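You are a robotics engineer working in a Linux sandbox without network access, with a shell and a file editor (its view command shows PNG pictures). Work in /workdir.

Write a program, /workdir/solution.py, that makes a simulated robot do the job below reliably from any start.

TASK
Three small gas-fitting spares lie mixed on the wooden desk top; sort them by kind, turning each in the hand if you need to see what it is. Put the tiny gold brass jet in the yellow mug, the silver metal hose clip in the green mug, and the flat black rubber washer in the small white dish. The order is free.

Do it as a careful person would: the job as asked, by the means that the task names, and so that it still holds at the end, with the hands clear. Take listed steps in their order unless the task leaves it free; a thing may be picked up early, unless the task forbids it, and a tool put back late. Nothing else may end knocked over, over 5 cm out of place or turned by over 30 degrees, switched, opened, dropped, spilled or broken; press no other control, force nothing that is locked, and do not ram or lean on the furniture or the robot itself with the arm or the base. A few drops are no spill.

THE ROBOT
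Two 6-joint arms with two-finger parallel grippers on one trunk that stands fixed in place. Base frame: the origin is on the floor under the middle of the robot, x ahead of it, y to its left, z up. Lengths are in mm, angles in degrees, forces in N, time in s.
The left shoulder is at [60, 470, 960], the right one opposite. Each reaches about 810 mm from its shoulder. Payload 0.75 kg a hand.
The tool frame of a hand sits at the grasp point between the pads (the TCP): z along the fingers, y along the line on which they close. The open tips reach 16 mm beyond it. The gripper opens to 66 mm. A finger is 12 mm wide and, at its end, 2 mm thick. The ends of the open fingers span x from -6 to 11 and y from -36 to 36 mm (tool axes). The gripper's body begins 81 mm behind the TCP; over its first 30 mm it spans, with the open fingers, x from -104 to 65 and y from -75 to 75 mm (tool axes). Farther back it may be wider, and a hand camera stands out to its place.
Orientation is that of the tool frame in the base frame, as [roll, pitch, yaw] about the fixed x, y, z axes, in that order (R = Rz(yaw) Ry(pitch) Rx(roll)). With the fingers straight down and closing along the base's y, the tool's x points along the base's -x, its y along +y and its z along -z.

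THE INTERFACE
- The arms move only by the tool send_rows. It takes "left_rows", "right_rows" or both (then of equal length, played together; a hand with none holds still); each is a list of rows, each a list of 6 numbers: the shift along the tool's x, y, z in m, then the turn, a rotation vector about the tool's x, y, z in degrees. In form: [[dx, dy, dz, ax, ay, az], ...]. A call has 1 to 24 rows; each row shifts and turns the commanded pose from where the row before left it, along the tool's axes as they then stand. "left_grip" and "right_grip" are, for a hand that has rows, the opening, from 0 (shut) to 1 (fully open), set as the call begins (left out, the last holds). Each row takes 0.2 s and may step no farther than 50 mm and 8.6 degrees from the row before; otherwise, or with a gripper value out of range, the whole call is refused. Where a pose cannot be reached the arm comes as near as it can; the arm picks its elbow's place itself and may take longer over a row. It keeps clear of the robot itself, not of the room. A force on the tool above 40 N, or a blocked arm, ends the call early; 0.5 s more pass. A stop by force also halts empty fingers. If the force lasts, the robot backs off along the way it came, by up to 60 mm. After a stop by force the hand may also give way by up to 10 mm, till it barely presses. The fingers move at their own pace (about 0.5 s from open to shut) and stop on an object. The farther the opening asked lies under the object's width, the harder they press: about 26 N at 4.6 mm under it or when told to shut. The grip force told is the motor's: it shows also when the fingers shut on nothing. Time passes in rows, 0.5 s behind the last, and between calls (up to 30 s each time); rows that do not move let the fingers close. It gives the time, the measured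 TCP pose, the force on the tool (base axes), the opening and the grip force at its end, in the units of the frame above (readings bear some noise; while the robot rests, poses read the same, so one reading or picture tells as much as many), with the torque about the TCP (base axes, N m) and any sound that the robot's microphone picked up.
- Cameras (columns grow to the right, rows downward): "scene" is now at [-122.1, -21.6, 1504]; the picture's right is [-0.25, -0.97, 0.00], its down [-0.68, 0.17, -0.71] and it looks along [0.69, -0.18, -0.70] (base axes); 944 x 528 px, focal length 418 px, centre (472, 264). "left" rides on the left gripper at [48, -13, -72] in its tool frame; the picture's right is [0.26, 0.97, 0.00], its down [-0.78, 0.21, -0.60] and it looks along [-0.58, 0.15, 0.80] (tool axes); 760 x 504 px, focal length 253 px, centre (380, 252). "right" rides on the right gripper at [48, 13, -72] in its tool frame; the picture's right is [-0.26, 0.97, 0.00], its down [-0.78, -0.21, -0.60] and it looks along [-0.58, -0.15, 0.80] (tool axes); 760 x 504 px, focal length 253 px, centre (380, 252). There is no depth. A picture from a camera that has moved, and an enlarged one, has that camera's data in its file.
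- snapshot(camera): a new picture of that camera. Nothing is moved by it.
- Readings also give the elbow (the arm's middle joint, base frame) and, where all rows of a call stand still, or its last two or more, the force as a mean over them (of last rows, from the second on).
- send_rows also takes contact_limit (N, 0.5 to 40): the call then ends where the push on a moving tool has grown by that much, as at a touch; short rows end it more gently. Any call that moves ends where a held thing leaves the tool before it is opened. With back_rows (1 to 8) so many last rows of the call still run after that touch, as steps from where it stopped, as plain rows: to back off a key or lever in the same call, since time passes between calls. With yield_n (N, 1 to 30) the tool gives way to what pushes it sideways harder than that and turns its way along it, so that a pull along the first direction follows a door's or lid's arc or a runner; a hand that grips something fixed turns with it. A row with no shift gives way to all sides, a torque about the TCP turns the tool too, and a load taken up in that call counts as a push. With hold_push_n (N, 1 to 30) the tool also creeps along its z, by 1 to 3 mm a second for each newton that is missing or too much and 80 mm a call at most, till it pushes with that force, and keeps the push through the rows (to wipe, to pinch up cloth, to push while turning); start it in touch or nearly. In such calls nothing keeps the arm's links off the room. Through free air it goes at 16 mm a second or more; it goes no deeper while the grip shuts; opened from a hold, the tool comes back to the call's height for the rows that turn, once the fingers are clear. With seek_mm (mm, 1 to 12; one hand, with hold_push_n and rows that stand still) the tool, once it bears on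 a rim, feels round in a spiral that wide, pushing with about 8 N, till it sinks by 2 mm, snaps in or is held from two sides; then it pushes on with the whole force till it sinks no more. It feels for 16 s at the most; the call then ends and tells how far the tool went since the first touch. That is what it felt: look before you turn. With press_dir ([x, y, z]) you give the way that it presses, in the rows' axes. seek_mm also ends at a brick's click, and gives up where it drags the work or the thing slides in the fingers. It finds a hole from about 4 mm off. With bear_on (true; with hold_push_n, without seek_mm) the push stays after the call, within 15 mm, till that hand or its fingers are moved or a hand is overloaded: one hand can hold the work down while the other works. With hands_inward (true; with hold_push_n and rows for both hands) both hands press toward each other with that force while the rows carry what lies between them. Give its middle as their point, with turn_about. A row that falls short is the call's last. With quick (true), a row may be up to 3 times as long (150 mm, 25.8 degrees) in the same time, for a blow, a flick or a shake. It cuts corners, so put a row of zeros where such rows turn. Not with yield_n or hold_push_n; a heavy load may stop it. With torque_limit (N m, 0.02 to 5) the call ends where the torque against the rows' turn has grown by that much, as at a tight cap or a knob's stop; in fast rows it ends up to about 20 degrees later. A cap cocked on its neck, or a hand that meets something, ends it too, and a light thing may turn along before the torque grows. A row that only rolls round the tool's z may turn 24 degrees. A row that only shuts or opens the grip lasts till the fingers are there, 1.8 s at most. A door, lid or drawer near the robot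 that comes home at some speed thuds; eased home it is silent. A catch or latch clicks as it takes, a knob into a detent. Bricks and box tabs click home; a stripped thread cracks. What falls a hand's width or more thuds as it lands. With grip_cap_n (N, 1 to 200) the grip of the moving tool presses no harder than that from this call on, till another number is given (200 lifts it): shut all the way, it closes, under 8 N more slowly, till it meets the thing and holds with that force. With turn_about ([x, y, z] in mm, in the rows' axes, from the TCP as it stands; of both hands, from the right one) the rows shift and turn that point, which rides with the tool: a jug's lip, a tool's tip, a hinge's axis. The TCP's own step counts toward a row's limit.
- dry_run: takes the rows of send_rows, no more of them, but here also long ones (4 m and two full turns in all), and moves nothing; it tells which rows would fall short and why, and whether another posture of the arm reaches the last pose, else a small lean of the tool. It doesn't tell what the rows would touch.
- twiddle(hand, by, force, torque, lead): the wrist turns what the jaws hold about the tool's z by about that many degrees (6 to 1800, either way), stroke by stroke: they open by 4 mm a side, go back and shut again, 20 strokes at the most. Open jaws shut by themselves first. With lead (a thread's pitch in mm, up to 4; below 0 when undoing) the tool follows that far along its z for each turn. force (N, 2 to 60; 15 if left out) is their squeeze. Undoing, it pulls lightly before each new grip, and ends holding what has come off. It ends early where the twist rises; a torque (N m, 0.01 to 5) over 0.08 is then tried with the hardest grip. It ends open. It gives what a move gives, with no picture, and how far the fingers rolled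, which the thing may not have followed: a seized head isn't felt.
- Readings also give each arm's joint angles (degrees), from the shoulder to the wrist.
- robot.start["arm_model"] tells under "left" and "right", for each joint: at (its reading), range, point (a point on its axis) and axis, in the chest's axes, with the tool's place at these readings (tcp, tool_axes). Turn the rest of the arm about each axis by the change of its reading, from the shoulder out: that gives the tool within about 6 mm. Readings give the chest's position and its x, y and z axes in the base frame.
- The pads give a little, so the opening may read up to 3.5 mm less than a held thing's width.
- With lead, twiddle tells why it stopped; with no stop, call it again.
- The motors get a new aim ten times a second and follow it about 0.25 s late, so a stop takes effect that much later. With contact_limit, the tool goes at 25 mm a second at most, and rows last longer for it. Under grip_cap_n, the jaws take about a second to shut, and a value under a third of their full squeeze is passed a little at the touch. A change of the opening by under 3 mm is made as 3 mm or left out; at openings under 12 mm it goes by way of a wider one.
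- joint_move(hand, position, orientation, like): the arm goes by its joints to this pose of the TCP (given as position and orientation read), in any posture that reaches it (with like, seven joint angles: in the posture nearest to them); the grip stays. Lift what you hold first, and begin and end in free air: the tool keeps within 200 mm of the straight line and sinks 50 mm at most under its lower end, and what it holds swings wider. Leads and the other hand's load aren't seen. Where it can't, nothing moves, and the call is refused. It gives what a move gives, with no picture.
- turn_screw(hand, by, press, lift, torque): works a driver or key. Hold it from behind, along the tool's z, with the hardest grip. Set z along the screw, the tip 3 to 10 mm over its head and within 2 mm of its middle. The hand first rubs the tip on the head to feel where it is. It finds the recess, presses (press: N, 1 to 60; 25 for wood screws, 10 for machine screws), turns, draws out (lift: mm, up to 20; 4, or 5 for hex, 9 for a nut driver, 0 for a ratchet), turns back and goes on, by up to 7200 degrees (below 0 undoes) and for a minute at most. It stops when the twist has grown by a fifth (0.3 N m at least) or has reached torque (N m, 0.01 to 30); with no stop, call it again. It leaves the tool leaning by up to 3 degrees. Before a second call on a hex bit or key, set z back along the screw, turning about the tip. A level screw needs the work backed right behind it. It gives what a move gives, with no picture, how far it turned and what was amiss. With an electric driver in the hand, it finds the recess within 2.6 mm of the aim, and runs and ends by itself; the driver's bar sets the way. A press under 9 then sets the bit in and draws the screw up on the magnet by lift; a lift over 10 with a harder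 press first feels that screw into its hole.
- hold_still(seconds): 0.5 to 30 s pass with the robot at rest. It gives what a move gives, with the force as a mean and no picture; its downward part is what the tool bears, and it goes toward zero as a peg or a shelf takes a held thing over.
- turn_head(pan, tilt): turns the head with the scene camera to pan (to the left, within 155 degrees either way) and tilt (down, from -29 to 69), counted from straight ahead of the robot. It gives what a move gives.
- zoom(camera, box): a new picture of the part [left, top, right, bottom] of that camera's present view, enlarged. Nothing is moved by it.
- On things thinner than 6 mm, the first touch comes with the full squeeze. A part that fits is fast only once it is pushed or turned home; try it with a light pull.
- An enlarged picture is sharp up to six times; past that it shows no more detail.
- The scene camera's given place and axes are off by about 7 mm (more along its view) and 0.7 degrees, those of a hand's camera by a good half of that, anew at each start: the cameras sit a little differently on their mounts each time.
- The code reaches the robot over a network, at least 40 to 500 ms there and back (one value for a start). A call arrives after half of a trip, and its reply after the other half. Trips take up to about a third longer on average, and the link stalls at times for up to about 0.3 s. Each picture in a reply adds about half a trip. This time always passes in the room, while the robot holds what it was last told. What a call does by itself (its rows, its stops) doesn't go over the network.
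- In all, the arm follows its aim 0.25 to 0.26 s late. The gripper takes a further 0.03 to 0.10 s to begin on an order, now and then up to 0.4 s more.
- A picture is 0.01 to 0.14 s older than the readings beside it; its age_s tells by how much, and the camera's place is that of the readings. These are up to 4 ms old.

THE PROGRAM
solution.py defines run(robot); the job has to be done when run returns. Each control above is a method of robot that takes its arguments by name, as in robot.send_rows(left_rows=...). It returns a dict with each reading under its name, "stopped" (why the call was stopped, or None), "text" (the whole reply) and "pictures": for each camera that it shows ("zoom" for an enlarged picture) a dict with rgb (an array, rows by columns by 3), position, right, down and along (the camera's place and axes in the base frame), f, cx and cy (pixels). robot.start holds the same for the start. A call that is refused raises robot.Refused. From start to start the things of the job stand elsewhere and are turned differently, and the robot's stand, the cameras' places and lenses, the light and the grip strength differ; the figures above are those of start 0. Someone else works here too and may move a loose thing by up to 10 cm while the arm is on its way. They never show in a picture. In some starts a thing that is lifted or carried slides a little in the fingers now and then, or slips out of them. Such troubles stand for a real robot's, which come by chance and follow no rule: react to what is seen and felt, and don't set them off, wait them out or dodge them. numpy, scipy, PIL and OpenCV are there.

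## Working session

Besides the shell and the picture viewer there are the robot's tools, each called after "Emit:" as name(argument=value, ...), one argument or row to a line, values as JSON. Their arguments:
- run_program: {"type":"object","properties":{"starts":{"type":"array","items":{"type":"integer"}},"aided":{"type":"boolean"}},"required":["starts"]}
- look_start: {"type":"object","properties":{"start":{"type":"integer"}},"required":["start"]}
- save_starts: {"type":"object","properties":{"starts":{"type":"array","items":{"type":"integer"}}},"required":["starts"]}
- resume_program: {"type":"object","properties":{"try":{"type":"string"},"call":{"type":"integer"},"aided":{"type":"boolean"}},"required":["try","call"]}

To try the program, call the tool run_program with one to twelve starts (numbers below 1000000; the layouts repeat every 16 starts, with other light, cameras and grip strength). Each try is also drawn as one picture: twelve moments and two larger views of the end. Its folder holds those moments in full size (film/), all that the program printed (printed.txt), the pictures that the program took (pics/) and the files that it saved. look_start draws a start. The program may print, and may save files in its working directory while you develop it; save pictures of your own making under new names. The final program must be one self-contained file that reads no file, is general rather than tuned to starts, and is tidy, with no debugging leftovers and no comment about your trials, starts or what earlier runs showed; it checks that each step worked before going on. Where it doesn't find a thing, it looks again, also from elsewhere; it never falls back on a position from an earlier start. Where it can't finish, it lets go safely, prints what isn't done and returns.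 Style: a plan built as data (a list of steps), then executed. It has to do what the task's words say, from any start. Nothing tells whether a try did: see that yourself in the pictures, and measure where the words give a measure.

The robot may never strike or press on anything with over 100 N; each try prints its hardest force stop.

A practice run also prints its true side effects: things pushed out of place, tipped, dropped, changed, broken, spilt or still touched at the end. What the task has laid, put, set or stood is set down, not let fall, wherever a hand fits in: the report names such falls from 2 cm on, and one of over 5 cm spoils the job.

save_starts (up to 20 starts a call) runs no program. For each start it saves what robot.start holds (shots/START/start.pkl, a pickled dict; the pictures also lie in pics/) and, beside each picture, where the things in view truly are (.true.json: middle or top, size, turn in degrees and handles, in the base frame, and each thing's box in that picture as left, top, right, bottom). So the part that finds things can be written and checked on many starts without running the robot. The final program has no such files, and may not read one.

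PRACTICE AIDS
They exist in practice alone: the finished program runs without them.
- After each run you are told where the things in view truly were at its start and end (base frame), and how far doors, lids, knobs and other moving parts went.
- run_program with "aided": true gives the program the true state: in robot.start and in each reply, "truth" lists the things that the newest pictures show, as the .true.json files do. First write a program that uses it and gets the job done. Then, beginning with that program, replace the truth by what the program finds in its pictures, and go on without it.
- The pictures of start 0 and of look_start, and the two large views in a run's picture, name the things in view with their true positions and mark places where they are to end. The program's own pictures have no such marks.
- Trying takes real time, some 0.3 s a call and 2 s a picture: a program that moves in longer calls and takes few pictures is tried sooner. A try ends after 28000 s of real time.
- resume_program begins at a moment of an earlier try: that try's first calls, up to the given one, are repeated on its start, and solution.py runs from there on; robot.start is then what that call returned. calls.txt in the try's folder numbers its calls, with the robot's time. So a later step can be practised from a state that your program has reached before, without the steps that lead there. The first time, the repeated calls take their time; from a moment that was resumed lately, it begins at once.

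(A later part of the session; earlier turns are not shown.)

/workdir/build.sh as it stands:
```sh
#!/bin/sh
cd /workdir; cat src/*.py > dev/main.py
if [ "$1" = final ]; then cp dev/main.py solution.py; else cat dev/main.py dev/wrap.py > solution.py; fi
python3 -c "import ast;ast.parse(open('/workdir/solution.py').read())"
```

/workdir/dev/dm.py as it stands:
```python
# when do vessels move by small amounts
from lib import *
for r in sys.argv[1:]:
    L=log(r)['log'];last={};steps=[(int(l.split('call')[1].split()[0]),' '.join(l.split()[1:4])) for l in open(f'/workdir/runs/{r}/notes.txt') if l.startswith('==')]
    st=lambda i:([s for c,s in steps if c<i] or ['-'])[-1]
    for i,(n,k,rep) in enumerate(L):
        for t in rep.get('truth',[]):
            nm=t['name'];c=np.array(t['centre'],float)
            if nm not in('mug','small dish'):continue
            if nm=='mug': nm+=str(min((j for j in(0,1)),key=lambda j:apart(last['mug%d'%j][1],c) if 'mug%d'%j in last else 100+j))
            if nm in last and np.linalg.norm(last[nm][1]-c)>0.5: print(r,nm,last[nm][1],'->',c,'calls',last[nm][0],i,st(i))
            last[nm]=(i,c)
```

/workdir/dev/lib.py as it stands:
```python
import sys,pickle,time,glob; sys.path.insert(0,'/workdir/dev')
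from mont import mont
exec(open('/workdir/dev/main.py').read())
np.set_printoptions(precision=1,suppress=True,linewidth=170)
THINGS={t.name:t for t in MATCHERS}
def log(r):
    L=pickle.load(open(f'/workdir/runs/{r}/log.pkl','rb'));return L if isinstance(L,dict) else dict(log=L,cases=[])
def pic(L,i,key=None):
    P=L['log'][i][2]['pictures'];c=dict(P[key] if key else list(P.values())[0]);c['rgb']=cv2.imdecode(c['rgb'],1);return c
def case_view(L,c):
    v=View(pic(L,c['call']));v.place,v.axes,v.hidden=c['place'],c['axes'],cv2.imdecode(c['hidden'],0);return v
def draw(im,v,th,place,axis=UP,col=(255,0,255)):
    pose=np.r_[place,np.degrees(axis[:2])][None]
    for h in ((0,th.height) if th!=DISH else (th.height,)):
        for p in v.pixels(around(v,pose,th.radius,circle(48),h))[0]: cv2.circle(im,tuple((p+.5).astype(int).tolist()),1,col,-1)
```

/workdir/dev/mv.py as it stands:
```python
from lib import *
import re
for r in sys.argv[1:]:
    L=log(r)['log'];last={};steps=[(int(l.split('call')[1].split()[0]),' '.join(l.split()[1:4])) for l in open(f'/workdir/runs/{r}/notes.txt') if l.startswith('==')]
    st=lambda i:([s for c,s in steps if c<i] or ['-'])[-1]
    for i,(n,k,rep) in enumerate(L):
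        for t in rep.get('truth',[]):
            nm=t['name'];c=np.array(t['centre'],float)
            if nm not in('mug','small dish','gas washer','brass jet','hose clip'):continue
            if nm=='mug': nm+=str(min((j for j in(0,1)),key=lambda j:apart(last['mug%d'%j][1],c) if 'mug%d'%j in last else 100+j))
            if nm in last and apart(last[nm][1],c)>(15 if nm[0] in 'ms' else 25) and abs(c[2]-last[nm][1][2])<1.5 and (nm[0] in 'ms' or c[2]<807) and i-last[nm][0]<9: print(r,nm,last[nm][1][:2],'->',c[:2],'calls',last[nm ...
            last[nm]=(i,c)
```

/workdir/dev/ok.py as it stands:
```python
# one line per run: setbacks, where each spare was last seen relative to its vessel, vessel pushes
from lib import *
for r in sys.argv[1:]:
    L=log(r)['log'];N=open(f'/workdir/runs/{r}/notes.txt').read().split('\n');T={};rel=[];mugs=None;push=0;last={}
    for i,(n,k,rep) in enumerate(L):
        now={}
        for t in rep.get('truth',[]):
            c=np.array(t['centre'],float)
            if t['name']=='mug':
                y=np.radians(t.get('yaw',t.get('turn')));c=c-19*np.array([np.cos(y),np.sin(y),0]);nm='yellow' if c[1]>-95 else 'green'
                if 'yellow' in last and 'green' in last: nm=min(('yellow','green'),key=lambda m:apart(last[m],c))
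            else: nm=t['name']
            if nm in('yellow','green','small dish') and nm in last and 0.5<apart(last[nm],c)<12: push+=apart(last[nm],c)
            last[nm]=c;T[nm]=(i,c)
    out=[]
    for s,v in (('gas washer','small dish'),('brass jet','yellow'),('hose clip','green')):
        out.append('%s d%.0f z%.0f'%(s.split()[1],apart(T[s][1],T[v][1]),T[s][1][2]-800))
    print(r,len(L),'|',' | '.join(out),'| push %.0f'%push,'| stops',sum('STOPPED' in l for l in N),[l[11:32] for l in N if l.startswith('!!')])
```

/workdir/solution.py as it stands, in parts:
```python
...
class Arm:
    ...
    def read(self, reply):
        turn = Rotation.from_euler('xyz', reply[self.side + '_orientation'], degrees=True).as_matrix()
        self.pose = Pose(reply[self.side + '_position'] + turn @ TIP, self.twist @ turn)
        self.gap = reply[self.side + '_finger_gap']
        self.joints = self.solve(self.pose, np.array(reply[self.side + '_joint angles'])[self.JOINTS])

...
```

Emit:
run_program(
  starts=[183,192,193,194,195,196,198,199,201,203],
  aided=true,
)

```text
start 183: the program ran to its end; ended at 209 s after 147 calls; force stops 0; side effects: none; picture: runs/030_start183/film.png
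truly, at the start (base frame, mm): brass jet middle [480.0, -151.0, 806.0], turned 83.0 degrees; mug middle [608.0, -40.0, 847.0], turned 0.0 degrees; hose clip middle [502.0, -83.0, 804.0], turned 63.0 degrees; mug middle [598.0, -150.0, 847.0], turned 0.0 degrees; gas washer middle [483.0, 75.0, 801.0], turned 40.0 degrees; small dish middle [560.0, 70.0, 818.0], turned -90.0 degrees; calculator equals key middle [518.0, 202.0, 825.0], slid to -0.0 (shut 0.0, open 3.0); calculator zero key middle [516.0, 231.0, 825.0], slid to -0.0 (shut 0.0, open 3.0); calculator plus key middle [549.0, 175.0, 825.0], slid to -0.0 (shut 0.0, open 3.0); gas receipt middle [530.0, -300.0, 800.0], its own corners [[469.0, -360.0, 800.0], [567.0, -378.0, 800.0], [591.0, -240.0, 800.0], [493.0, -222.0, 800.0]], 100% lying open; calculator nine key middle [547.0, 204.0, 825.0], slid to -0.0 (shut 0.0, open 3.0); calculator clear key middle [514.0, 259.0, 825.0], slid to -0.0 (shut 0.0, open 3.0); calculator eight key middle [545.0, 233.0, 825.0], slid to -0.0 (shut 0.0, open 3.0); calculator minus key middle [578.0, 177.0, 825.0], slid to -0.0 (shut 0.0, open 3.0); calculator seven key middle [543.0, 261.0, 825.0], slid to -0.0 (shut 0.0, open 3.0); calculator six key middle [575.0, 206.0, 825.0], slid to -0.0 (shut 0.0, open 3.0)
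truly, at the end (base frame, mm): mug middle [608.0, -40.0, 847.0], turned 0.0 degrees; hose clip middle [586.0, -147.0, 811.0], turned 88.0 degrees; mug middle [598.0, -150.0, 847.0], turned 0.0 degrees; gas washer middle [586.0, 65.0, 805.0], turned 15.0 degrees; small dish middle [589.0, 61.0, 818.0], turned -90.0 degrees; calculator clear key middle [514.0, 259.0, 825.0], slid to -0.0 (shut 0.0, open 3.0); calculator zero key middle [516.0, 231.0, 825.0], slid to -0.0 (shut 0.0, open 3.0); calculator seven key middle [543.0, 261.0, 825.0], slid to -0.0 (shut 0.0, open 3.0); calculator equals key middle [518.0, 202.0, 825.0], slid to -0.0 (shut 0.0, open 3.0); gas receipt middle [530.0, -300.0, 800.0], its own corners [[469.0, -360.0, 800.0], [567.0, -378.0, 800.0], [591.0, -240.0, 800.0], [493.0, -222.0, 800.0]], 100% lying open; garlic roll middle [508.0, -491.0, 823.0]; calculator eight key middle [545.0, 233.0, 825.0], slid to -0.0 (shut 0.0, open 3.0); calculator nine key middle [547.0, 204.0, 825.0], slid to -0.0 (shut 0.0, open 3.0); calculator four key middle [571.0, 264.0, 825.0], slid to -0.0 (shut 0.0, open 3.0); calculator five key middle [573.0, 235.0, 825.0], slid to -0.0 (shut 0.0, open 3.0); calculator plus key middle [549.0, 175.0, 825.0], slid to -0.0 (shut 0.0, open 3.0)
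truly, parts that move: calculator equals key slides from 0 (shut) to 3 (open) mm: -0 at the start, -0 to -0 on the way, -0 at the end; calculator zero key slides from 0 (shut) to 3 (open) mm: -0 at the start, -0 to -0 on the way, -0 at the end; calculator plus key slides from 0 (shut) to 3 (open) mm: -0 at the start, -0 to -0 on the way, -0 at the end; calculator nine key slides from 0 (shut) to 3 (open) mm: -0 at the start, -0 to -0 on the way, -0 at the end; calculator clear key slides from 0 (shut) to 3 (open) mm: -0 at the start, -0 to -0 on the way, -0 at the end; calculator eight key slides from 0 (shut) to 3 (open) mm: -0 at the start, -0 to -0 on the way, -0 at the end; calculator minus key slides from 0 (shut) to 3 (open) mm: -0 at the start, -0 to -0 on the way, -0 at the end; calculator seven key slides from 0 (shut) to 3 (open) mm: -0 at the start, -0 to -0 on the way, -0 at the end
Done: rubber washer into the white dish
Done: brass jet into the yellow mug
Done: hose clip into the green mug
calls 147 pics 60 cpu 22

start 192: the program ran to its end; ended at 292 s after 211 calls; force stops 0; side effects: none; picture: runs/030_start192/film.png
truly, at the start (base frame, mm): brass jet middle [421.0, -99.0, 806.0], turned 18.0 degrees; mug middle [608.0, -40.0, 847.0], turned 0.0 degrees; hose clip middle [421.0, -176.0, 804.0], turned 116.0 degrees; mug middle [568.0, -158.0, 847.0], turned 91.0 degrees; gas washer middle [418.0, 3.0, 801.0], turned 108.0 degrees; small dish middle [518.0, 68.0, 818.0], turned 84.0 degrees; calculator equals key middle [518.0, 201.0, 825.0], slid to -0.0 (shut 0.0, open 3.0); gas receipt middle [530.0, -300.0, 800.0], its own corners [[469.0, -360.0, 800.0], [567.0, -378.0, 800.0], [591.0, -240.0, 800.0],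 [493.0, -222.0, 800.0]], 100% lying open; calculator zero key middle [516.0, 230.0, 825.0], slid to -0.0 (shut 0.0, open 3.0); calculator plus key middle [549.0, 175.0, 825.0], slid to -0.0 (shut 0.0, open 3.0); calculator nine key middle [547.0, 204.0, 825.0], slid to -0.0 (shut 0.0, open 3.0); calculator clear key middle [514.0, 259.0, 825.0], slid to -0.0 (shut 0.0, open 3.0); calculator eight key middle [545.0, 232.0, 825.0], slid to -0.0 (shut 0.0, open 3.0); calculator minus key middle [578.0, 177.0, 825.0], slid to -0.0 (shut 0.0, open 3.0); calculator seven key middle [543.0, 261.0, 825.0], slid to -0.0 (shut 0.0, open 3.0); calculator six key middle [576.0, 206.0, 825.0], slid to -0.0 (shut 0.0, open 3.0)
truly, at the end (base frame, mm): mug middle [608.0, -40.0, 847.0], turned 0.0 degrees; mug middle [568.0, -158.0, 847.0], turned 91.0 degrees; gas washer middle [519.0, 67.0, 805.0], turned 112.0 degrees; small dish middle [518.0, 68.0, 818.0], turned 84.0 degrees; calculator clear key middle [514.0, 259.0, 825.0], slid to -0.0 (shut 0.0, open 3.0); calculator zero key middle [516.0, 230.0, 825.0], slid to -0.0 (shut 0.0, open 3.0); garlic roll middle [508.0, -491.0, 823.0]; calculator equals key middle [518.0, 201.0, 825.0], slid to -0.0 (shut 0.0, open 3.0); calculator seven key middle [543.0, 261.0, 825.0], slid to -0.0 (shut 0.0, open 3.0); gas receipt middle [530.0, -300.0, 800.0], its own corners [[469.0, -360.0, 800.0], [567.0, -378.0, 800.0], [591.0, -240.0, 800.0], [493.0, -222.0, 800.0]], 100% lying open; calculator eight key middle [545.0, 232.0, 825.0], slid to -0.0 (shut 0.0, open 3.0); calculator nine key middle [547.0, 204.0, 825.0], slid to -0.0 (shut 0.0, open 3.0); calculator four key middle [571.0, 263.0, 825.0], slid to -0.0 (shut 0.0, open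 3.0); calculator five key middle [574.0, 234.0, 825.0], slid to -0.0 (shut 0.0, open 3.0); calculator plus key middle [549.0, 175.0, 825.0], slid to -0.0 (shut 0.0, open 3.0); calculator six key middle [576.0, 206.0, 825.0], slid to -0.0 (shut 0.0, open 3.0)
truly, parts that move: calculator equals key slides from 0 (shut) to 3 (open) mm: -0 at the start, -0 to -0 on the way, -0 at the end; calculator zero key slides from 0 (shut) to 3 (open) mm: -0 at the start, -0 to -0 on the way, -0 at the end; calculator plus key slides from 0 (shut) to 3 (open) mm: -0 at the start, -0 to -0 on the way, -0 at the end; calculator nine key slides from 0 (shut) to 3 (open) mm: -0 at the start, -0 to -0 on the way, -0 at the end; calculator clear key slides from 0 (shut) to 3 (open) mm: -0 at the start, -0 to -0 on the way, -0 at the end; calculator eight key slides from 0 (shut) to 3 (open) mm: -0 at the start, -0 to -0 on the way, -0 at the end; calculator minus key slides from 0 (shut) to 3 (open) mm: -0 at the start, -0 to -0 on the way, -0 at the end; calculator seven key slides from 0 (shut) to 3 (open) mm: -0 at the start, -0 to -0 on the way, -0 at the end
rubber washer: the hand camera does not show it
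rubber washer: it was put down for the other hand
Done: rubber washer into the white dish
Done: brass jet into the yellow mug
Done: hose clip into the green mug
calls 211 pics 84 cpu 33

start 193: the program ran to its end; ended at 190 s after 142 calls; force stops 0; side effects: none; picture: runs/030_start193/film.png
truly, at the start (base frame, mm): brass jet middle [422.0, -88.0, 806.0], turned -92.0 degrees; mug middle [608.0, -40.0, 847.0], turned 0.0 degrees; hose clip middle [484.0, -68.0, 804.0], turned -1.0 degrees; mug middle [497.0, -155.0, 847.0], turned 172.0 degrees; gas washer middle [468.0, 113.0, 801.0], turned -8.0 degrees; small dish middle [543.0, 80.0, 818.0], turned 179.0 degrees; calculator equals key middle [518.0, 201.0, 825.0], slid to -0.0 (shut 0.0, open 3.0); calculator zero key middle [516.0, 230.0, 825.0], slid to -0.0 (shut 0.0, open 3.0); calculator clear key middle [514.0, 259.0, 825.0], slid to -0.0 (shut 0.0, open 3.0); calculator plus key middle [549.0, 175.0, 825.0], slid to -0.0 (shut 0.0, open 3.0); calculator nine key middle [547.0, 204.0, 825.0], slid to -0.0 (shut 0.0, open 3.0); calculator eight key middle [545.0, 232.0, 825.0], slid to -0.0 (shut 0.0, open 3.0); calculator seven key middle [543.0, 261.0, 825.0], slid to -0.0 (shut 0.0, open 3.0); calculator minus key middle [578.0, 177.0, 825.0], slid to -0.0 (shut 0.0, open 3.0); calculator six key middle [576.0, 206.0, 825.0], slid to -0.0 (shut 0.0, open 3.0); calculator five key middle [574.0, 234.0, 825.0], slid to -0.0 (shut 0.0, open 3.0)
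truly, at the end (base frame, mm): mug middle [608.0, -40.0, 847.0], turned 0.0 degrees; hose clip middle [596.0, -149.0, 811.0], turned 4.0 degrees; mug middle [568.0, -150.0, 847.0], turned 171.0 degrees; gas washer middle [544.0, 80.0, 805.0], turned -16.0 degrees; small dish middle [543.0, 80.0, 818.0], turned 179.0 degrees; calculator clear key middle [514.0, 259.0, 825.0], slid to -0.0 (shut 0.0, open 3.0); calculator zero key middle [516.0, 230.0, 825.0], slid to -0.0 (shut 0.0, open 3.0); garlic roll middle [508.0, -491.0, 823.0]; gas receipt middle [530.0, -300.0, 800.0], its own corners [[469.0, -360.0, 800.0], [567.0, -378.0, 800.0], [591.0, -240.0, 800.0], [493.0, -222.0, 800.0]], 100% lying open; calculator equals key middle [518.0, 201.0, 825.0], slid to -0.0 (shut 0.0, open 3.0); calculator seven key middle [543.0, 261.0, 825.0], slid to -0.0 (shut 0.0, open 3.0); calculator eight key middle [545.0, 232.0, 825.0], slid to -0.0 (shut 0.0, open 3.0); calculator nine key middle [547.0, 204.0, 825.0], slid to -0.0 (shut 0.0, open 3.0); calculator four key middle [571.0, 263.0, 825.0], slid to -0.0 (shut 0.0, open 3.0); calculator five key middle [574.0, 234.0, 825.0], slid to -0.0 (shut 0.0, open 3.0); calculator plus key middle [549.0, 175.0, 825.0], slid to -0.0 (shut 0.0, open 3.0)
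truly, parts that move: calculator equals key slides from 0 (shut) to 3 (open) mm: -0 at the start, -0 to -0 on the way, -0 at the end; calculator zero key slides from 0 (shut) to 3 (open) mm: -0 at the start, -0 to -0 on the way, -0 at the end; calculator clear key slides from 0 (shut) to 3 (open) mm: -0 at the start, -0 to -0 on the way, -0 at the end; calculator plus key slides from 0 (shut) to 3 (open) mm: -0 at the start, -0 to -0 on the way, -0 at the end; calculator nine key slides from 0 (shut) to 3 (open) mm: -0 at the start, -0 to -0 on the way, -0 at the end; calculator eight key slides from 0 (shut) to 3 (open) mm: -0 at the start, -0 to -0 on the way, -0 at the end; calculator seven key slides from 0 (shut) to 3 (open) mm: -0 at the start, -0 to -0 on the way, -0 at the end; calculator minus key slides from 0 (shut) to 3 (open) mm: -0 at the start, -0 to -0 on the way, -0 at the end
brass jet: something on the desk was moved
Done: rubber washer into the white dish
Done: brass jet into the yellow mug
Done: hose clip into the green mug
calls 142 pics 61 cpu 25

start 194: the program ran to its end; ended at 205 s after 166 calls; force stops 0; side effects: none; picture: runs/030_start194/film.png
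truly, at the start (base frame, mm): brass jet middle [421.0, -126.0, 806.0], turned 81.0 degrees; mug middle [608.0, -40.0, 847.0], turned 0.0 degrees; hose clip middle [416.0, -221.0, 804.0], turned -66.0 degrees; mug middle [598.0, -150.0, 847.0], turned 0.0 degrees; gas washer middle [426.0, 140.0, 801.0], turned -4.0 degrees; small dish middle [471.0, 59.0, 818.0], turned 161.0 degrees; calculator equals key middle [518.0, 202.0, 825.0], slid to -0.0 (shut 0.0, open 3.0); calculator zero key middle [516.0, 231.0, 825.0], slid to -0.0 (shut 0.0, open 3.0); calculator plus key middle [549.0, 175.0, 825.0], slid to -0.0 (shut 0.0, open 3.0); calculator clear key middle [514.0, 259.0, 825.0], slid to -0.0 (shut 0.0, open 3.0); calculator nine key middle [547.0, 204.0, 825.0], slid to -0.0 (shut 0.0, open 3.0); calculator eight key middle [545.0, 233.0, 825.0], slid to -0.0 (shut 0.0, open 3.0); calculator minus key middle [578.0, 177.0, 825.0], slid to -0.0 (shut 0.0, open 3.0); calculator seven key middle [543.0, 261.0, 825.0], slid to -0.0 (shut 0.0, open 3.0); calculator six key middle [575.0, 206.0, 825.0], slid to -0.0 (shut 0.0, open 3.0); calculator five key middle [573.0, 235.0, 825.0], slid to -0.0 (shut 0.0, open 3.0)
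truly, at the end (base frame, mm): mug middle [608.0, -40.0, 847.0], turned 0.0 degrees; hose clip middle [588.0, -144.0, 811.0], turned -48.0 degrees; mug middle [598.0, -150.0, 847.0], turned 0.0 degrees; gas washer middle [490.0, 3.0, 805.0], turned 7.0 degrees; small dish middle [489.0, 5.0, 818.0], turned 161.0 degrees; calculator clear key middle [514.0, 259.0, 825.0], slid to -0.0 (shut 0.0, open 3.0); calculator zero key middle [516.0, 231.0, 825.0], slid to -0.0 (shut 0.0, open 3.0); garlic roll middle [508.0, -491.0, 823.0]; gas receipt middle [530.0, -300.0, 800.0], its own corners [[469.0, -360.0, 800.0], [567.0, -378.0, 800.0], [591.0, -240.0, 800.0], [493.0, -222.0, 800.0]], 100% lying open; calculator equals key middle [518.0, 202.0, 825.0], slid to -0.0 (shut 0.0, open 3.0); calculator seven key middle [543.0, 261.0, 825.0], slid to -0.0 (shut 0.0, open 3.0); calculator eight key middle [545.0, 233.0, 825.0], slid to -0.0 (shut 0.0, open 3.0); calculator nine key middle [547.0, 204.0, 825.0], slid to -0.0 (shut 0.0, open 3.0); calculator four key middle [571.0, 264.0, 825.0], slid to -0.0 (shut 0.0, open 3.0); calculator five key middle [573.0, 235.0, 825.0], slid to -0.0 (shut 0.0, open 3.0); calculator plus key middle [549.0, 175.0, 825.0], slid to -0.0 (shut 0.0, open 3.0)
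truly, parts that move: calculator equals key slides from 0 (shut) to 3 (open) mm: -0 at the start, -0 to -0 on the way, -0 at the end; calculator zero key slides from 0 (shut) to 3 (open) mm: -0 at the start, -0 to -0 on the way, -0 at the end; calculator plus key slides from 0 (shut) to 3 (open) mm: -0 at the start, -0 to -0 on the way, -0 at the end; calculator clear key slides from 0 (shut) to 3 (open) mm: -0 at the start, -0 to -0 on the way, -0 at the end; calculator nine key slides from 0 (shut) to 3 (open) mm: -0 at the start, -0 to -0 on the way, -0 at the end; calculator eight key slides from 0 (shut) to 3 (open) mm: -0 at the start, -0 to -0 on the way, -0 at the end; calculator minus key slides from 0 (shut) to 3 (open) mm: -0 at the start, -0 to -0 on the way, -0 at the end; calculator seven key slides from 0 (shut) to 3 (open) mm: -0 at the start, -0 to -0 on the way, -0 at the end
rubber washer: something on the desk was moved
hose clip: the hand camera does not show it
Done: rubber washer into the white dish
Done: brass jet into the yellow mug
Done: hose clip into the green mug
calls 166 pics 78 cpu 30

start 195: the program ran to its end; ended at 192 s after 147 calls; force stops 0; side effects: none; picture: runs/030_start195/film.png
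truly, at the start (base frame, mm): brass jet middle [504.0, -225.0, 806.0], turned 92.0 degrees; mug middle [587.0, -41.0, 847.0], turned 94.0 degrees; hose clip middle [493.0, -167.0, 804.0], turned 61.0 degrees; mug middle [598.0, -200.0, 847.0], turned 0.0 degrees; gas washer middle [425.0, -116.0, 801.0], turned -5.0 degrees; small dish middle [469.0, 8.0, 818.0], turned 31.0 degrees; calculator equals key middle [518.0, 151.0, 825.0], slid to -0.0 (shut 0.0, open 3.0); calculator zero key middle [516.0, 180.0, 825.0], slid to -0.0 (shut 0.0, open 3.0); calculator plus key middle [549.0, 125.0, 825.0], slid to -0.0 (shut 0.0, open 3.0); calculator nine key middle [547.0, 154.0, 825.0], slid to -0.0 (shut 0.0, open 3.0); calculator clear key middle [514.0, 209.0, 825.0], slid to -0.0 (shut 0.0, open 3.0); calculator eight key middle [545.0, 182.0, 825.0], slid to -0.0 (shut 0.0, open 3.0); calculator minus key middle [578.0, 127.0, 825.0], slid to -0.0 (shut 0.0, open 3.0); calculator seven key middle [543.0, 211.0, 825.0], slid to -0.0 (shut 0.0, open 3.0); calculator six key middle [576.0, 156.0, 825.0], slid to -0.0 (shut 0.0, open 3.0); calculator five key middle [573.0, 184.0, 825.0], slid to -0.0 (shut 0.0, open 3.0)
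truly, at the end (base frame, mm): mug middle [587.0, -41.0, 847.0], turned 94.0 degrees; mug middle [598.0, -200.0, 847.0], turned 0.0 degrees; gas washer middle [470.0, 10.0, 805.0], turned 7.0 degrees; small dish middle [469.0, 8.0, 818.0], turned 31.0 degrees; calculator clear key middle [514.0, 209.0, 825.0], slid to -0.0 (shut 0.0, open 3.0); calculator zero key middle [516.0, 180.0, 825.0], slid to -0.0 (shut 0.0, open 3.0); gas receipt middle [530.0, -350.0, 800.0], its own corners [[469.0, -410.0, 800.0], [567.0, -428.0, 800.0], [591.0, -290.0, 800.0], [493.0, -272.0, 800.0]], 100% lying open; calculator seven key middle [543.0, 211.0, 825.0], slid to -0.0 (shut 0.0, open 3.0); calculator equals key middle [518.0, 151.0, 825.0], slid to -0.0 (shut 0.0, open 3.0); calculator eight key middle [545.0, 182.0, 825.0], slid to -0.0 (shut 0.0, open 3.0); calculator four key middle [571.0, 213.0, 825.0], slid to -0.0 (shut 0.0, open 3.0); garlic roll middle [508.0, -541.0, 823.0]; calculator nine key middle [547.0, 154.0, 825.0], slid to -0.0 (shut 0.0, open 3.0); calculator five key middle [573.0, 184.0, 825.0], slid to -0.0 (shut 0.0, open 3.0); calculator plus key middle [549.0, 125.0, 825.0], slid to -0.0 (shut 0.0, open 3.0); calculator one key middle [600.0, 215.0, 825.0], slid to -0.0 (shut 0.0, open 3.0)
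truly, parts that move: calculator equals key slides from 0 (shut) to 3 (open) mm: -0 at the start, -0 to -0 on the way, -0 at the end; calculator zero key slides from 0 (shut) to 3 (open) mm: -0 at the start, -0 to -0 on the way, -0 at the end; calculator plus key slides from 0 (shut) to 3 (open) mm: -0 at the start, -0 to -0 on the way, -0 at the end; calculator nine key slides from 0 (shut) to 3 (open) mm: -0 at the start, -0 to -0 on the way, -0 at the end; calculator clear key slides from 0 (shut) to 3 (open) mm: -0 at the start, -0 to -0 on the way, -0 at the end; calculator eight key slides from 0 (shut) to 3 (open) mm: -0 at the start, -0 to -0 on the way, -0 at the end; calculator minus key slides from 0 (shut) to 3 (open) mm: -0 at the start, -0 to -0 on the way, -0 at the end; calculator seven key slides from 0 (shut) to 3 (open) mm: -0 at the start, -0 to -0 on the way, -0 at the end
rubber washer: the hand camera does not show it
Done: rubber washer into the white dish
Done: brass jet into the yellow mug
Done: hose clip into the green mug
calls 147 pics 65 cpu 26

start 196: the program ran to its end; ended at 176 s after 138 calls; force stops 0; side effects: none; picture: runs/030_start196/film.png
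truly, at the start (base frame, mm): brass jet middle [494.0, -52.0, 806.0], turned 117.0 degrees; mug middle [608.0, -40.0, 847.0], turned 0.0 degrees; hose clip middle [425.0, -248.0, 804.0], turned 56.0 degrees; mug middle [598.0, -150.0, 847.0], turned 0.0 degrees; gas washer middle [452.0, 131.0, 801.0], turned 158.0 degrees; small dish middle [560.0, 70.0, 818.0], turned -90.0 degrees; calculator equals key middle [518.0, 201.0, 825.0], slid to -0.0 (shut 0.0, open 3.0); calculator zero key middle [516.0, 230.0, 825.0], slid to -0.0 (shut 0.0, open 3.0); gas receipt middle [530.0, -300.0, 800.0], its own corners [[469.0, -360.0, 800.0], [567.0, -378.0, 800.0], [591.0, -240.0, 800.0], [493.0, -222.0, 800.0]], 100% lying open; calculator plus key middle [549.0, 175.0, 825.0], slid to -0.0 (shut 0.0, open 3.0); calculator clear key middle [514.0, 259.0, 825.0], slid to -0.0 (shut 0.0, open 3.0); calculator nine key middle [547.0, 204.0, 825.0], slid to -0.0 (shut 0.0, open 3.0); calculator eight key middle [545.0, 232.0, 825.0], slid to -0.0 (shut 0.0, open 3.0); calculator minus key middle [578.0, 177.0, 825.0], slid to -0.0 (shut 0.0, open 3.0); calculator seven key middle [543.0, 261.0, 825.0], slid to -0.0 (shut 0.0, open 3.0); calculator six key middle [576.0, 206.0, 825.0], slid to -0.0 (shut 0.0, open 3.0)
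truly, at the end (base frame, mm): brass jet middle [581.0, -62.0, 813.0], turned -63.0 degrees; mug middle [608.0, -40.0, 847.0], turned 0.0 degrees; mug middle [598.0, -150.0, 847.0], turned 0.0 degrees; gas washer middle [562.0, 68.0, 805.0], turned 162.0 degrees; small dish middle [560.0, 70.0, 818.0], turned -90.0 degrees; calculator clear key middle [514.0, 259.0, 825.0], slid to -0.0 (shut 0.0, open 3.0); calculator zero key middle [516.0, 230.0, 825.0], slid to -0.0 (shut 0.0, open 3.0); garlic roll middle [508.0, -491.0, 823.0]; gas receipt middle [530.0, -300.0, 800.0], its own corners [[469.0, -360.0, 800.0], [567.0, -378.0, 800.0], [591.0, -240.0, 800.0], [493.0, -222.0, 800.0]], 100% lying open; calculator equals key middle [518.0, 201.0, 825.0], slid to -0.0 (shut 0.0, open 3.0); calculator seven key middle [543.0, 261.0, 825.0], slid to -0.0 (shut 0.0, open 3.0); calculator eight key middle [545.0, 232.0, 825.0], slid to -0.0 (shut 0.0, open 3.0); calculator nine key middle [547.0, 204.0, 825.0], slid to -0.0 (shut 0.0, open 3.0); calculator four key middle [571.0, 263.0, 825.0], slid to -0.0 (shut 0.0, open 3.0); calculator five key middle [574.0, 234.0, 825.0], slid to -0.0 (shut 0.0, open 3.0); calculator plus key middle [549.0, 175.0, 825.0], slid to -0.0 (shut 0.0, open 3.0)
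truly, parts that move: calculator equals key slides from 0 (shut) to 3 (open) mm: -0 at the start, -0 to -0 on the way, -0 at the end; calculator zero key slides from 0 (shut) to 3 (open) mm: -0 at the start, -0 to -0 on the way, -0 at the end; calculator plus key slides from 0 (shut) to 3 (open) mm: -0 at the start, -0 to -0 on the way, -0 at the end; calculator clear key slides from 0 (shut) to 3 (open) mm: -0 at the start, -0 to -0 on the way, -0 at the end; calculator nine key slides from 0 (shut) to 3 (open) mm: -0 at the start, -0 to -0 on the way, -0 at the end; calculator eight key slides from 0 (shut) to 3 (open) mm: -0 at the start, -0 to -0 on the way, -0 at the end; calculator minus key slides from 0 (shut) to 3 (open) mm: -0 at the start, -0 to -0 on the way, -0 at the end; calculator seven key slides from 0 (shut) to 3 (open) mm: -0 at the start, -0 to -0 on the way, -0 at the end
Done: rubber washer into the white dish
Done: brass jet into the yellow mug
Done: hose clip into the green mug
calls 138 pics 58 cpu 21

start 198: the program ran to its end; ended at 261 s after 146 calls; force stops 0; side effects: none; picture: runs/030_start198/film.png
truly, at the start (base frame, mm): brass jet middle [483.0, 33.0, 806.0], turned 178.0 degrees; mug middle [569.0, -33.0, 847.0], turned 179.0 degrees; hose clip middle [481.0, -169.0, 804.0], turned 92.0 degrees; mug middle [576.0, -154.0, 847.0], turned 180.0 degrees; gas washer middle [442.0, 124.0, 801.0], turned -135.0 degrees; small dish middle [560.0, 70.0, 818.0], turned -90.0 degrees; calculator equals key middle [518.0, 201.0, 825.0], slid to -0.0 (shut 0.0, open 3.0); calculator zero key middle [516.0, 230.0, 825.0], slid to -0.0 (shut 0.0, open 3.0); calculator plus key middle [549.0, 175.0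, 825.0], slid to -0.0 (shut 0.0, open 3.0); calculator clear key middle [514.0, 259.0, 825.0], slid to -0.0 (shut 0.0, open 3.0); calculator nine key middle [547.0, 204.0, 825.0], slid to -0.0 (shut 0.0, open 3.0); calculator eight key middle [545.0, 232.0, 825.0], slid to -0.0 (shut 0.0, open 3.0); calculator minus key middle [578.0, 177.0, 825.0], slid to -0.0 (shut 0.0, open 3.0); calculator seven key middle [543.0, 261.0, 825.0], slid to -0.0 (shut 0.0, open 3.0); calculator six key middle [576.0, 206.0, 825.0], slid to -0.0 (shut 0.0, open 3.0); calculator five key middle [574.0, 234.0, 825.0], slid to -0.0 (shut 0.0, open 3.0)
truly, at the end (base frame, mm): brass jet middle [575.0, -20.0, 814.0], turned 154.0 degrees; mug middle [569.0, -33.0, 847.0], turned 179.0 degrees; mug middle [576.0, -154.0, 847.0], turned 180.0 degrees; gas washer middle [562.0, 69.0, 805.0], turned -111.0 degrees; small dish middle [560.0, 70.0, 818.0], turned -90.0 degrees; calculator clear key middle [514.0, 259.0, 825.0], slid to -0.0 (shut 0.0, open 3.0); calculator zero key middle [516.0, 230.0, 825.0], slid to -0.0 (shut 0.0, open 3.0); garlic roll middle [508.0, -491.0, 823.0]; gas receipt middle [530.0, -300.0, 800.0], its own corners [[469.0, -360.0, 800.0], [567.0, -378.0, 800.0], [591.0, -240.0, 800.0], [493.0, -222.0, 800.0]], 100% lying open; calculator seven key middle [543.0, 261.0, 825.0], slid to -0.0 (shut 0.0, open 3.0); calculator equals key middle [518.0, 201.0, 825.0], slid to -0.0 (shut 0.0, open 3.0); calculator eight key middle [545.0, 232.0, 825.0], slid to -0.0 (shut 0.0, open 3.0); calculator nine key middle [547.0, 204.0, 825.0], slid to -0.0 (shut 0.0, open 3.0); calculator four key middle [571.0, 263.0, 825.0], slid to -0.0 (shut 0.0, open 3.0); calculator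 five key middle [574.0, 234.0, 825.0], slid to -0.0 (shut 0.0, open 3.0); calculator plus key middle [549.0, 175.0, 825.0], slid to -0.0 (shut 0.0, open 3.0)
truly, parts that move: calculator equals key slides from 0 (shut) to 3 (open) mm: -0 at the start, -0 to -0 on the way, -0 at the end; calculator zero key slides from 0 (shut) to 3 (open) mm: -0 at the start, -0 to -0 on the way, -0 at the end; calculator plus key slides from 0 (shut) to 3 (open) mm: -0 at the start, -0 to -0 on the way, -0 at the end; calculator clear key slides from 0 (shut) to 3 (open) mm: -0 at the start, -0 to -0 on the way, -0 at the end; calculator nine key slides from 0 (shut) to 3 (open) mm: -0 at the start, -0 to -0 on the way, -0 at the end; calculator eight key slides from 0 (shut) to 3 (open) mm: -0 at the start, -0 to -0 on the way, -0 at the end; calculator minus key slides from 0 (shut) to 3 (open) mm: -0 at the start, -0 to -0 on the way, -0 at the end; calculator seven key slides from 0 (shut) to 3 (open) mm: -0 at the start, -0 to -0 on the way, -0 at the end
Done: rubber washer into the white dish
Done: brass jet into the yellow mug
Done: hose clip into the green mug
calls 146 pics 59 cpu 22

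start 199: the program ran to its end; ended at 171 s after 134 calls; force stops 0; side effects: none; picture: runs/030_start199/film.png
truly, at the start (base frame, mm): brass jet middle [480.0, -151.0, 806.0], turned 83.0 degrees; mug middle [608.0, -40.0, 847.0], turned 0.0 degrees; hose clip middle [502.0, -83.0, 804.0], turned 63.0 degrees; mug middle [598.0, -150.0, 847.0], turned 0.0 degrees; gas washer middle [483.0, 75.0, 801.0], turned 40.0 degrees; small dish middle [560.0, 70.0, 818.0], turned -90.0 degrees; calculator equals key middle [518.0, 201.0, 825.0], slid to -0.0 (shut 0.0, open 3.0); calculator zero key middle [516.0, 230.0, 825.0], slid to -0.0 (shut 0.0, open 3.0); calculator plus key middle [549.0, 175.0, 825.0], slid to -0.0 (shut 0.0, open 3.0); calculator clear key middle [514.0, 259.0, 825.0], slid to -0.0 (shut 0.0, open 3.0); calculator nine key middle [547.0, 204.0, 825.0], slid to -0.0 (shut 0.0, open 3.0); calculator eight key middle [545.0, 232.0, 825.0], slid to -0.0 (shut 0.0, open 3.0); calculator seven key middle [543.0, 261.0, 825.0], slid to -0.0 (shut 0.0, open 3.0); calculator minus key middle [578.0, 177.0, 825.0], slid to -0.0 (shut 0.0, open 3.0); calculator six key middle [576.0, 206.0, 825.0], slid to -0.0 (shut 0.0, open 3.0); calculator five key middle [574.0, 234.0, 825.0], slid to -0.0 (shut 0.0, open 3.0)
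truly, at the end (base frame, mm): brass jet middle [578.0, -23.0, 812.0], turned 48.0 degrees; mug middle [608.0, -40.0, 847.0], turned 0.0 degrees; hose clip middle [590.0, -147.0, 811.0], turned 100.0 degrees; mug middle [598.0, -150.0, 847.0], turned 0.0 degrees; gas washer middle [564.0, 69.0, 805.0], turned 12.0 degrees; small dish middle [561.0, 72.0, 818.0], turned -90.0 degrees; calculator clear key middle [514.0, 259.0, 825.0], slid to -0.0 (shut 0.0, open 3.0); calculator zero key middle [516.0, 230.0, 825.0], slid to -0.0 (shut 0.0, open 3.0); calculator seven key middle [543.0, 261.0, 825.0], slid to -0.0 (shut 0.0, open 3.0); calculator equals key middle [518.0, 201.0, 825.0], slid to -0.0 (shut 0.0, open 3.0); garlic roll middle [508.0, -491.0, 823.0]; gas receipt middle [530.0, -300.0, 800.0], its own corners [[469.0, -360.0, 800.0], [567.0, -378.0, 800.0], [591.0, -240.0, 800.0], [493.0, -222.0, 800.0]], 100% lying open; calculator eight key middle [545.0, 232.0, 825.0], slid to -0.0 (shut 0.0, open 3.0); calculator nine key middle [547.0, 204.0, 825.0], slid to -0.0 (shut 0.0, open 3.0); calculator four key middle [571.0, 263.0, 825.0], slid to -0.0 (shut 0.0, open 3.0); calculator five key middle [574.0, 234.0, 825.0], slid to -0.0 (shut 0.0, open 3.0)
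truly, parts that move: calculator equals key slides from 0 (shut) to 3 (open) mm: -0 at the start, -0 to -0 on the way, -0 at the end; calculator zero key slides from 0 (shut) to 3 (open) mm: -0 at the start, -0 to -0 on the way, -0 at the end; calculator plus key slides from 0 (shut) to 3 (open) mm: -0 at the start, -0 to -0 on the way, -0 at the end; calculator clear key slides from 0 (shut) to 3 (open) mm: -0 at the start, -0 to -0 on the way, -0 at the end; calculator nine key slides from 0 (shut) to 3 (open) mm: -0 at the start, -0 to -0 on the way, -0 at the end; calculator eight key slides from 0 (shut) to 3 (open) mm: -0 at the start, -0 to -0 on the way, -0 at the end; calculator seven key slides from 0 (shut) to 3 (open) mm: -0 at the start, -0 to -0 on the way, -0 at the end; calculator minus key slides from 0 (shut) to 3 (open) mm: -0 at the start, -0 to -0 on the way, -0 at the end
Done: rubber washer into the white dish
Done: brass jet into the yellow mug
Done: hose clip into the green mug
calls 134 pics 58 cpu 21

start 201: the program ran to its end; ended at 290 s after 190 calls; force stops 0; side effects: none; picture: runs/030_start201/film.png
truly, at the start (base frame, mm): brass jet middle [493.0, 89.0, 806.0], turned -136.0 degrees; mug middle [608.0, -40.0, 847.0], turned 0.0 degrees; hose clip middle [492.0, -161.0, 804.0], turned 124.0 degrees; mug middle [598.0, -150.0, 847.0], turned 0.0 degrees; gas washer middle [486.0, 11.0, 801.0], turned 160.0 degrees; small dish middle [573.0, 65.0, 818.0], turned 2.0 degrees; calculator equals key middle [518.0, 201.0, 825.0], slid to -0.0 (shut 0.0, open 3.0); calculator zero key middle [516.0, 230.0, 825.0], slid to -0.0 (shut 0.0, open 3.0); calculator plus key middle [549.0, 175.0, 825.0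], slid to -0.0 (shut 0.0, open 3.0); calculator clear key middle [514.0, 259.0, 825.0], slid to -0.0 (shut 0.0, open 3.0); calculator nine key middle [547.0, 204.0, 825.0], slid to -0.0 (shut 0.0, open 3.0); calculator eight key middle [545.0, 232.0, 825.0], slid to -0.0 (shut 0.0, open 3.0); calculator seven key middle [543.0, 261.0, 825.0], slid to -0.0 (shut 0.0, open 3.0); calculator minus key middle [578.0, 177.0, 825.0], slid to -0.0 (shut 0.0, open 3.0); calculator six key middle [576.0, 206.0, 825.0], slid to -0.0 (shut 0.0, open 3.0); calculator five key middle [574.0, 234.0, 825.0], slid to -0.0 (shut 0.0, open 3.0)
truly, at the end (base frame, mm): brass jet middle [583.0, -53.0, 814.0], turned -168.0 degrees; mug middle [608.0, -40.0, 847.0], turned 0.0 degrees; mug middle [598.0, -150.0, 847.0], turned 0.0 degrees; gas washer middle [570.0, 64.0, 805.0], turned 164.0 degrees; small dish middle [573.0, 65.0, 818.0], turned 2.0 degrees; calculator clear key middle [514.0, 259.0, 825.0], slid to -0.0 (shut 0.0, open 3.0); calculator zero key middle [516.0, 230.0, 825.0], slid to -0.0 (shut 0.0, open 3.0); calculator seven key middle [543.0, 261.0, 825.0], slid to -0.0 (shut 0.0, open 3.0); calculator equals key middle [518.0, 201.0, 825.0], slid to -0.0 (shut 0.0, open 3.0); garlic roll middle [508.0, -491.0, 823.0]; gas receipt middle [530.0, -300.0, 800.0], its own corners [[469.0, -360.0, 800.0], [567.0, -378.0, 800.0], [591.0, -240.0, 800.0], [493.0, -222.0, 800.0]], 100% lying open; calculator eight key middle [545.0, 232.0, 825.0], slid to -0.0 (shut 0.0, open 3.0); calculator nine key middle [547.0, 204.0, 825.0], slid to -0.0 (shut 0.0, open 3.0); calculator four key middle [571.0, 263.0, 825.0], slid to -0.0 (shut 0.0, open 3.0); calculator five key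 middle [574.0, 234.0, 825.0], slid to -0.0 (shut 0.0, open 3.0); calculator plus key middle [549.0, 175.0, 825.0], slid to -0.0 (shut 0.0, open 3.0)
truly, parts that move: calculator equals key slides from 0 (shut) to 3 (open) mm: -0 at the start, -0 to -0 on the way, -0 at the end; calculator zero key slides from 0 (shut) to 3 (open) mm: -0 at the start, -0 to -0 on the way, -0 at the end; calculator plus key slides from 0 (shut) to 3 (open) mm: -0 at the start, -0 to -0 on the way, -0 at the end; calculator clear key slides from 0 (shut) to 3 (open) mm: -0 at the start, -0 to -0 on the way, -0 at the end; calculator nine key slides from 0 (shut) to 3 (open) mm: -0 at the start, -0 to -0 on the way, -0 at the end; calculator eight key slides from 0 (shut) to 3 (open) mm: -0 at the start, -0 to -0 on the way, -0 at the end; calculator seven key slides from 0 (shut) to 3 (open) mm: -0 at the start, -0 to -0 on the way, -0 at the end; calculator minus key slides from 0 (shut) to 3 (open) mm: -0 at the start, -0 to -0 on the way, -0 at the end
brass jet: it was put down for the other hand
Done: rubber washer into the white dish
Done: brass jet into the yellow mug
Done: hose clip into the green mug
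calls 190 pics 76 cpu 28

start 203: the program ran to its end; ended at 197 s after 149 calls; force stops 0; side effects: none; picture: runs/030_start203/film.png
truly, at the start (base frame, mm): brass jet middle [560.0, -105.0, 806.0], turned 92.0 degrees; mug middle [658.0, -40.0, 847.0], turned 0.0 degrees; hose clip middle [561.0, -28.0, 804.0], turned -133.0 degrees; mug middle [648.0, -150.0, 847.0], turned 0.0 degrees; gas washer middle [500.0, 110.0, 801.0], turned 124.0 degrees; small dish middle [589.0, 61.0, 818.0], turned 84.0 degrees; calculator equals key middle [568.0, 201.0, 825.0], slid to -0.0 (shut 0.0, open 3.0); calculator zero key middle [566.0, 230.0, 825.0], slid to -0.0 (shut 0.0, open 3.0); calculator plus key middle [599.0, 175.0, 825.0], slid to -0.0 (shut 0.0, open 3.0); calculator clear key middle [564.0, 259.0, 825.0], slid to -0.0 (shut 0.0, open 3.0); calculator nine key middle [597.0, 204.0, 825.0], slid to -0.0 (shut 0.0, open 3.0); calculator eight key middle [595.0, 232.0, 825.0], slid to -0.0 (shut 0.0, open 3.0); calculator minus key middle [628.0, 177.0, 825.0], slid to -0.0 (shut 0.0, open 3.0); calculator seven key middle [593.0, 261.0, 825.0], slid to -0.0 (shut 0.0, open 3.0); calculator six key middle [626.0, 206.0, 825.0], slid to -0.0 (shut 0.0, open 3.0)
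truly, at the end (base frame, mm): brass jet middle [643.0, -67.0, 813.0], turned -112.0 degrees; mug middle [658.0, -40.0, 847.0], turned 0.0 degrees; hose clip middle [632.0, -146.0, 811.0], turned -133.0 degrees; mug middle [648.0, -150.0, 847.0], turned 0.0 degrees; gas washer middle [594.0, 59.0, 805.0], turned 122.0 degrees; small dish middle [589.0, 61.0, 818.0], turned 84.0 degrees; calculator clear key middle [564.0, 259.0, 825.0], slid to -0.0 (shut 0.0, open 3.0); calculator zero key middle [566.0, 230.0, 825.0], slid to -0.0 (shut 0.0, open 3.0); garlic roll middle [558.0, -491.0, 823.0]; calculator equals key middle [568.0, 201.0, 825.0], slid to -0.0 (shut 0.0, open 3.0); gas receipt middle [580.0, -300.0, 800.0], its own corners [[519.0, -360.0, 800.0], [617.0, -378.0, 800.0], [641.0, -240.0, 800.0], [543.0, -222.0, 800.0]], 100% lying open; calculator seven key middle [593.0, 261.0, 825.0], slid to -0.0 (shut 0.0, open 3.0); calculator eight key middle [595.0, 232.0, 825.0], slid to -0.0 (shut 0.0, open 3.0)
truly, parts that move: calculator equals key slides from 0 (shut) to 3 (open) mm: -0 at the start, -0 to -0 on the way, -0 at the end; calculator zero key slides from 0 (shut) to 3 (open) mm: -0 at the start, -0 to -0 on the way, -0 at the end; calculator plus key slides from 0 (shut) to 3 (open) mm: -0 at the start, -0 to -0 on the way, -0 at the end; calculator clear key slides from 0 (shut) to 3 (open) mm: -0 at the start, -0 to -0 on the way, -0 at the end; calculator nine key slides from 0 (shut) to 3 (open) mm: -0 at the start, -0 to -0 on the way, -0 at the end; calculator eight key slides from 0 (shut) to 3 (open) mm: -0 at the start, -0 to -0 on the way, -0 at the end; calculator minus key slides from 0 (shut) to 3 (open) mm: -0 at the start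, -0 to -0 on the way, -0 at the end; calculator seven key slides from 0 (shut) to 3 (open) mm: -0 at the start, -0 to -0 on the way, -0 at the end
Done: rubber washer into the white dish
Done: brass jet into the yellow mug
Done: hose clip into the green mug
calls 149 pics 62 cpu 22
```

```bash
cd /workdir/dev; R=$(ls ../runs | grep ^030_); python3 ok.py $R; python3 dm.py $R; python3 mv.py $R; cd ..; for r in $R; do echo -n "$r: "; awk '/^== approach/{p=1} /^== (land|free|insp)/{p=0} p && /measure white/{printf "%s ",$NF}' runs/$r/notes.txt; echo -n " | carry/put: "; awk '/^== (carry|put)/{p=1} /^== (confirm|free|insp)/{p=0} p && /measure/{printf "%s ",$NF}' runs/$r/notes.txt; echo; done; grep -l -i warn runs/030_*/printed.txt
```

```text
030_start183 148 | washer d5 z5 | jet d24 z13 | clip d8 z11 | push 0 | stops 0 []
030_start192 212 | washer d1 z5 | jet d26 z12 | clip d19 z11 | push 0 | stops 0 ['the hand camera does ', 'it was put down for t']
030_start193 143 | washer d1 z5 | jet d24 z13 | clip d10 z11 | push 0 | stops 0 ['something on the desk']
030_start194 167 | washer d2 z5 | jet d23 z12 | clip d11 z11 | push 0 | stops 0 ['something on the desk', 'the hand camera does ']
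030_start195 148 | washer d2 z5 | jet d27 z13 | clip d17 z11 | push 0 | stops 0 ['the hand camera does ']
030_start196 139 | washer d3 z5 | jet d23 z13 | clip d18 z11 | push 0 | stops 0 []
030_start198 147 | washer d2 z5 | jet d19 z14 | clip d14 z11 | push 0 | stops 0 []
030_start199 135 | washer d4 z5 | jet d20 z12 | clip d11 z11 | push 2 | stops 0 []
030_start201 191 | washer d3 z5 | jet d14 z14 | clip d19 z11 | push 0 | stops 0 ['it was put down for t']
030_start203 150 | washer d5 z5 | jet d27 z13 | clip d5 z11 | push 0 | stops 0 []
030_start183 small dish [560.  70. 818.] -> [589.  61. 818.] calls 14 15 approach rubber washer
030_start193 mug1 [ 497. -155.  847.] -> [ 568. -150.  847.] calls 52 53 approach brass jet
030_start194 small dish [471.  59. 818.] -> [489.   5. 818.] calls 18 19 approach rubber washer
030_start199 small dish [560.  70. 818.] -> [561.  72. 818.] calls 42 43 put rubber washer
030_start183 small dish [560.  70.] -> [589.  61.] calls 14 15 approach rubber washer | approach rubber washer
030_start192 gas washer [418.   3.] -> [442. -47.] calls 18 19 approach rubber washer | approach rubber washer
030_start193 mug1 [ 497. -155.] -> [ 568. -150.] calls 52 53 locate brass jet | approach brass jet
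030_start194 small dish [471.  59.] -> [489.   5.] calls 18 19 approach rubber washer | approach rubber washer
030_start195 gas washer [ 425. -116.] -> [ 456. -158.] calls 19 20 approach rubber washer | approach rubber washer
030_start183: 0.81 0.82 0.63 0.62 0.00 0.00  | carry/put: 0.12 0.71 0.88 0.88 0.76 0.76 0.66 0.69 0.68 0.67 0.78 0.77 0.77 0.77 
030_start192: 0.89 0.89 0.97 0.97 0.97 0.97 0.86 0.86 0.80 0.82  | carry/put: 0.84 0.85 0.80 0.80 0.71 0.71 0.67 0.67 0.95 0.95 0.96 0.96 
030_start193: 0.86 0.86 0.71 0.78 0.00 0.00  | carry/put: 0.96 0.96 0.96 0.96 0.71 0.72 0.70 0.70 0.79 0.79 0.78 0.78 
030_start194: 0.74 0.74 0.63 0.47 0.47 0.95 0.95 0.99 0.99  | carry/put: 0.76 0.76 0.77 0.77 0.92 0.92 0.91 0.93 0.81 0.81 0.80 0.80 
030_start195: 0.62 0.69 0.00 0.00  | carry/put: 0.75 0.76 0.78 0.78 0.78 0.78 0.76 0.74 0.89 0.89 0.92 0.92 
030_start196: 0.80 0.80 0.69 0.69 0.51 0.32 0.08 0.49  | carry/put: 0.96 0.96 0.96 0.96 0.73 0.74 0.69 0.68 0.79 0.79 0.76 0.76 
030_start198: 0.83 0.83 0.69 0.69 0.73 0.73 0.39 0.60  | carry/put: 0.95 0.95 0.94 0.94 0.77 0.77 0.81 0.81 0.73 0.73 0.71 0.69 
030_start199: 0.79 0.79 0.68 0.68 0.52 0.52 0.44  | carry/put: 0.97 0.97 0.97 0.97 0.80 0.80 0.79 0.79 0.80 0.80 0.78 0.78 
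030_start201: 0.93 0.93 0.88 0.88 0.79 0.80 0.71 0.71 0.93 0.93 0.92 0.92  | carry/put: 0.95 0.95 0.88 0.89 0.78 0.78 0.80 0.80 0.76 0.76 0.79 0.79 
030_start203: 0.86 0.86 0.86 0.86 0.67 0.63 0.00 0.69 0.69 0.33 0.41  | carry/put: 0.90 0.90 0.87 0.86 0.86 0.86 0.89 0.89 0.70 0.69 0.77 0.77 
```

```bash
cd /workdir; ./build.sh final; wc -l solution.py; awk 'length>120' solution.py | wc -l; grep -n -i -E "open\(|pickle|truth|debug|trial|todo|\bstart [0-9]" solution.py | grep -v "trials\b" | head; python3 - <<'E'
import ast,re
s=open('/workdir/solution.py').read(); t=ast.parse(s)
names=[n.name for n in ast.walk(t) if isinstance(n,(ast.FunctionDef,ast.ClassDef))]
names+=[x.id for n in t.body if isinstance(n,ast.Assign) for x in n.targets if isinstance(x,ast.Name)]
names+=[n.attr for n in ast.walk(t) if isinstance(n,ast.Attribute) and isinstance(n.ctx,ast.Store)]
print('used once only:',sorted({n for n in names if len(re.findall(r'\b'+n+r'\b',s))<2}))
E
cp solution.py dev/final_candidate.py; md5sum solution.py; ls runs | sed 's/.*start//' | sort -n -u | tr '\n' ' '
```

```text
1319 solution.py
0
364:            return score(trial) - 0.01 * (trial[:, 3:] ** 2).sum(1) / tilt ** 2
used once only: []
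82404546ea81cfa0e4d3682904551bd9  solution.py
0 1 2 3 4 5 6 7 8 9 10 11 12 13 14 15 22 25 30 101 102 103 104 105 106 107 108 109 110 111 112 113 114 115 116 119 123 125 127 134 137 139 150 151 152 153 154 155 156 157 158 159 160 161 162 163 164 165 166 167 168 169 171 173 175 176 177 183 185 187 189 190 191 192 193 194 195 196 198 199 201 203 205 221 
```

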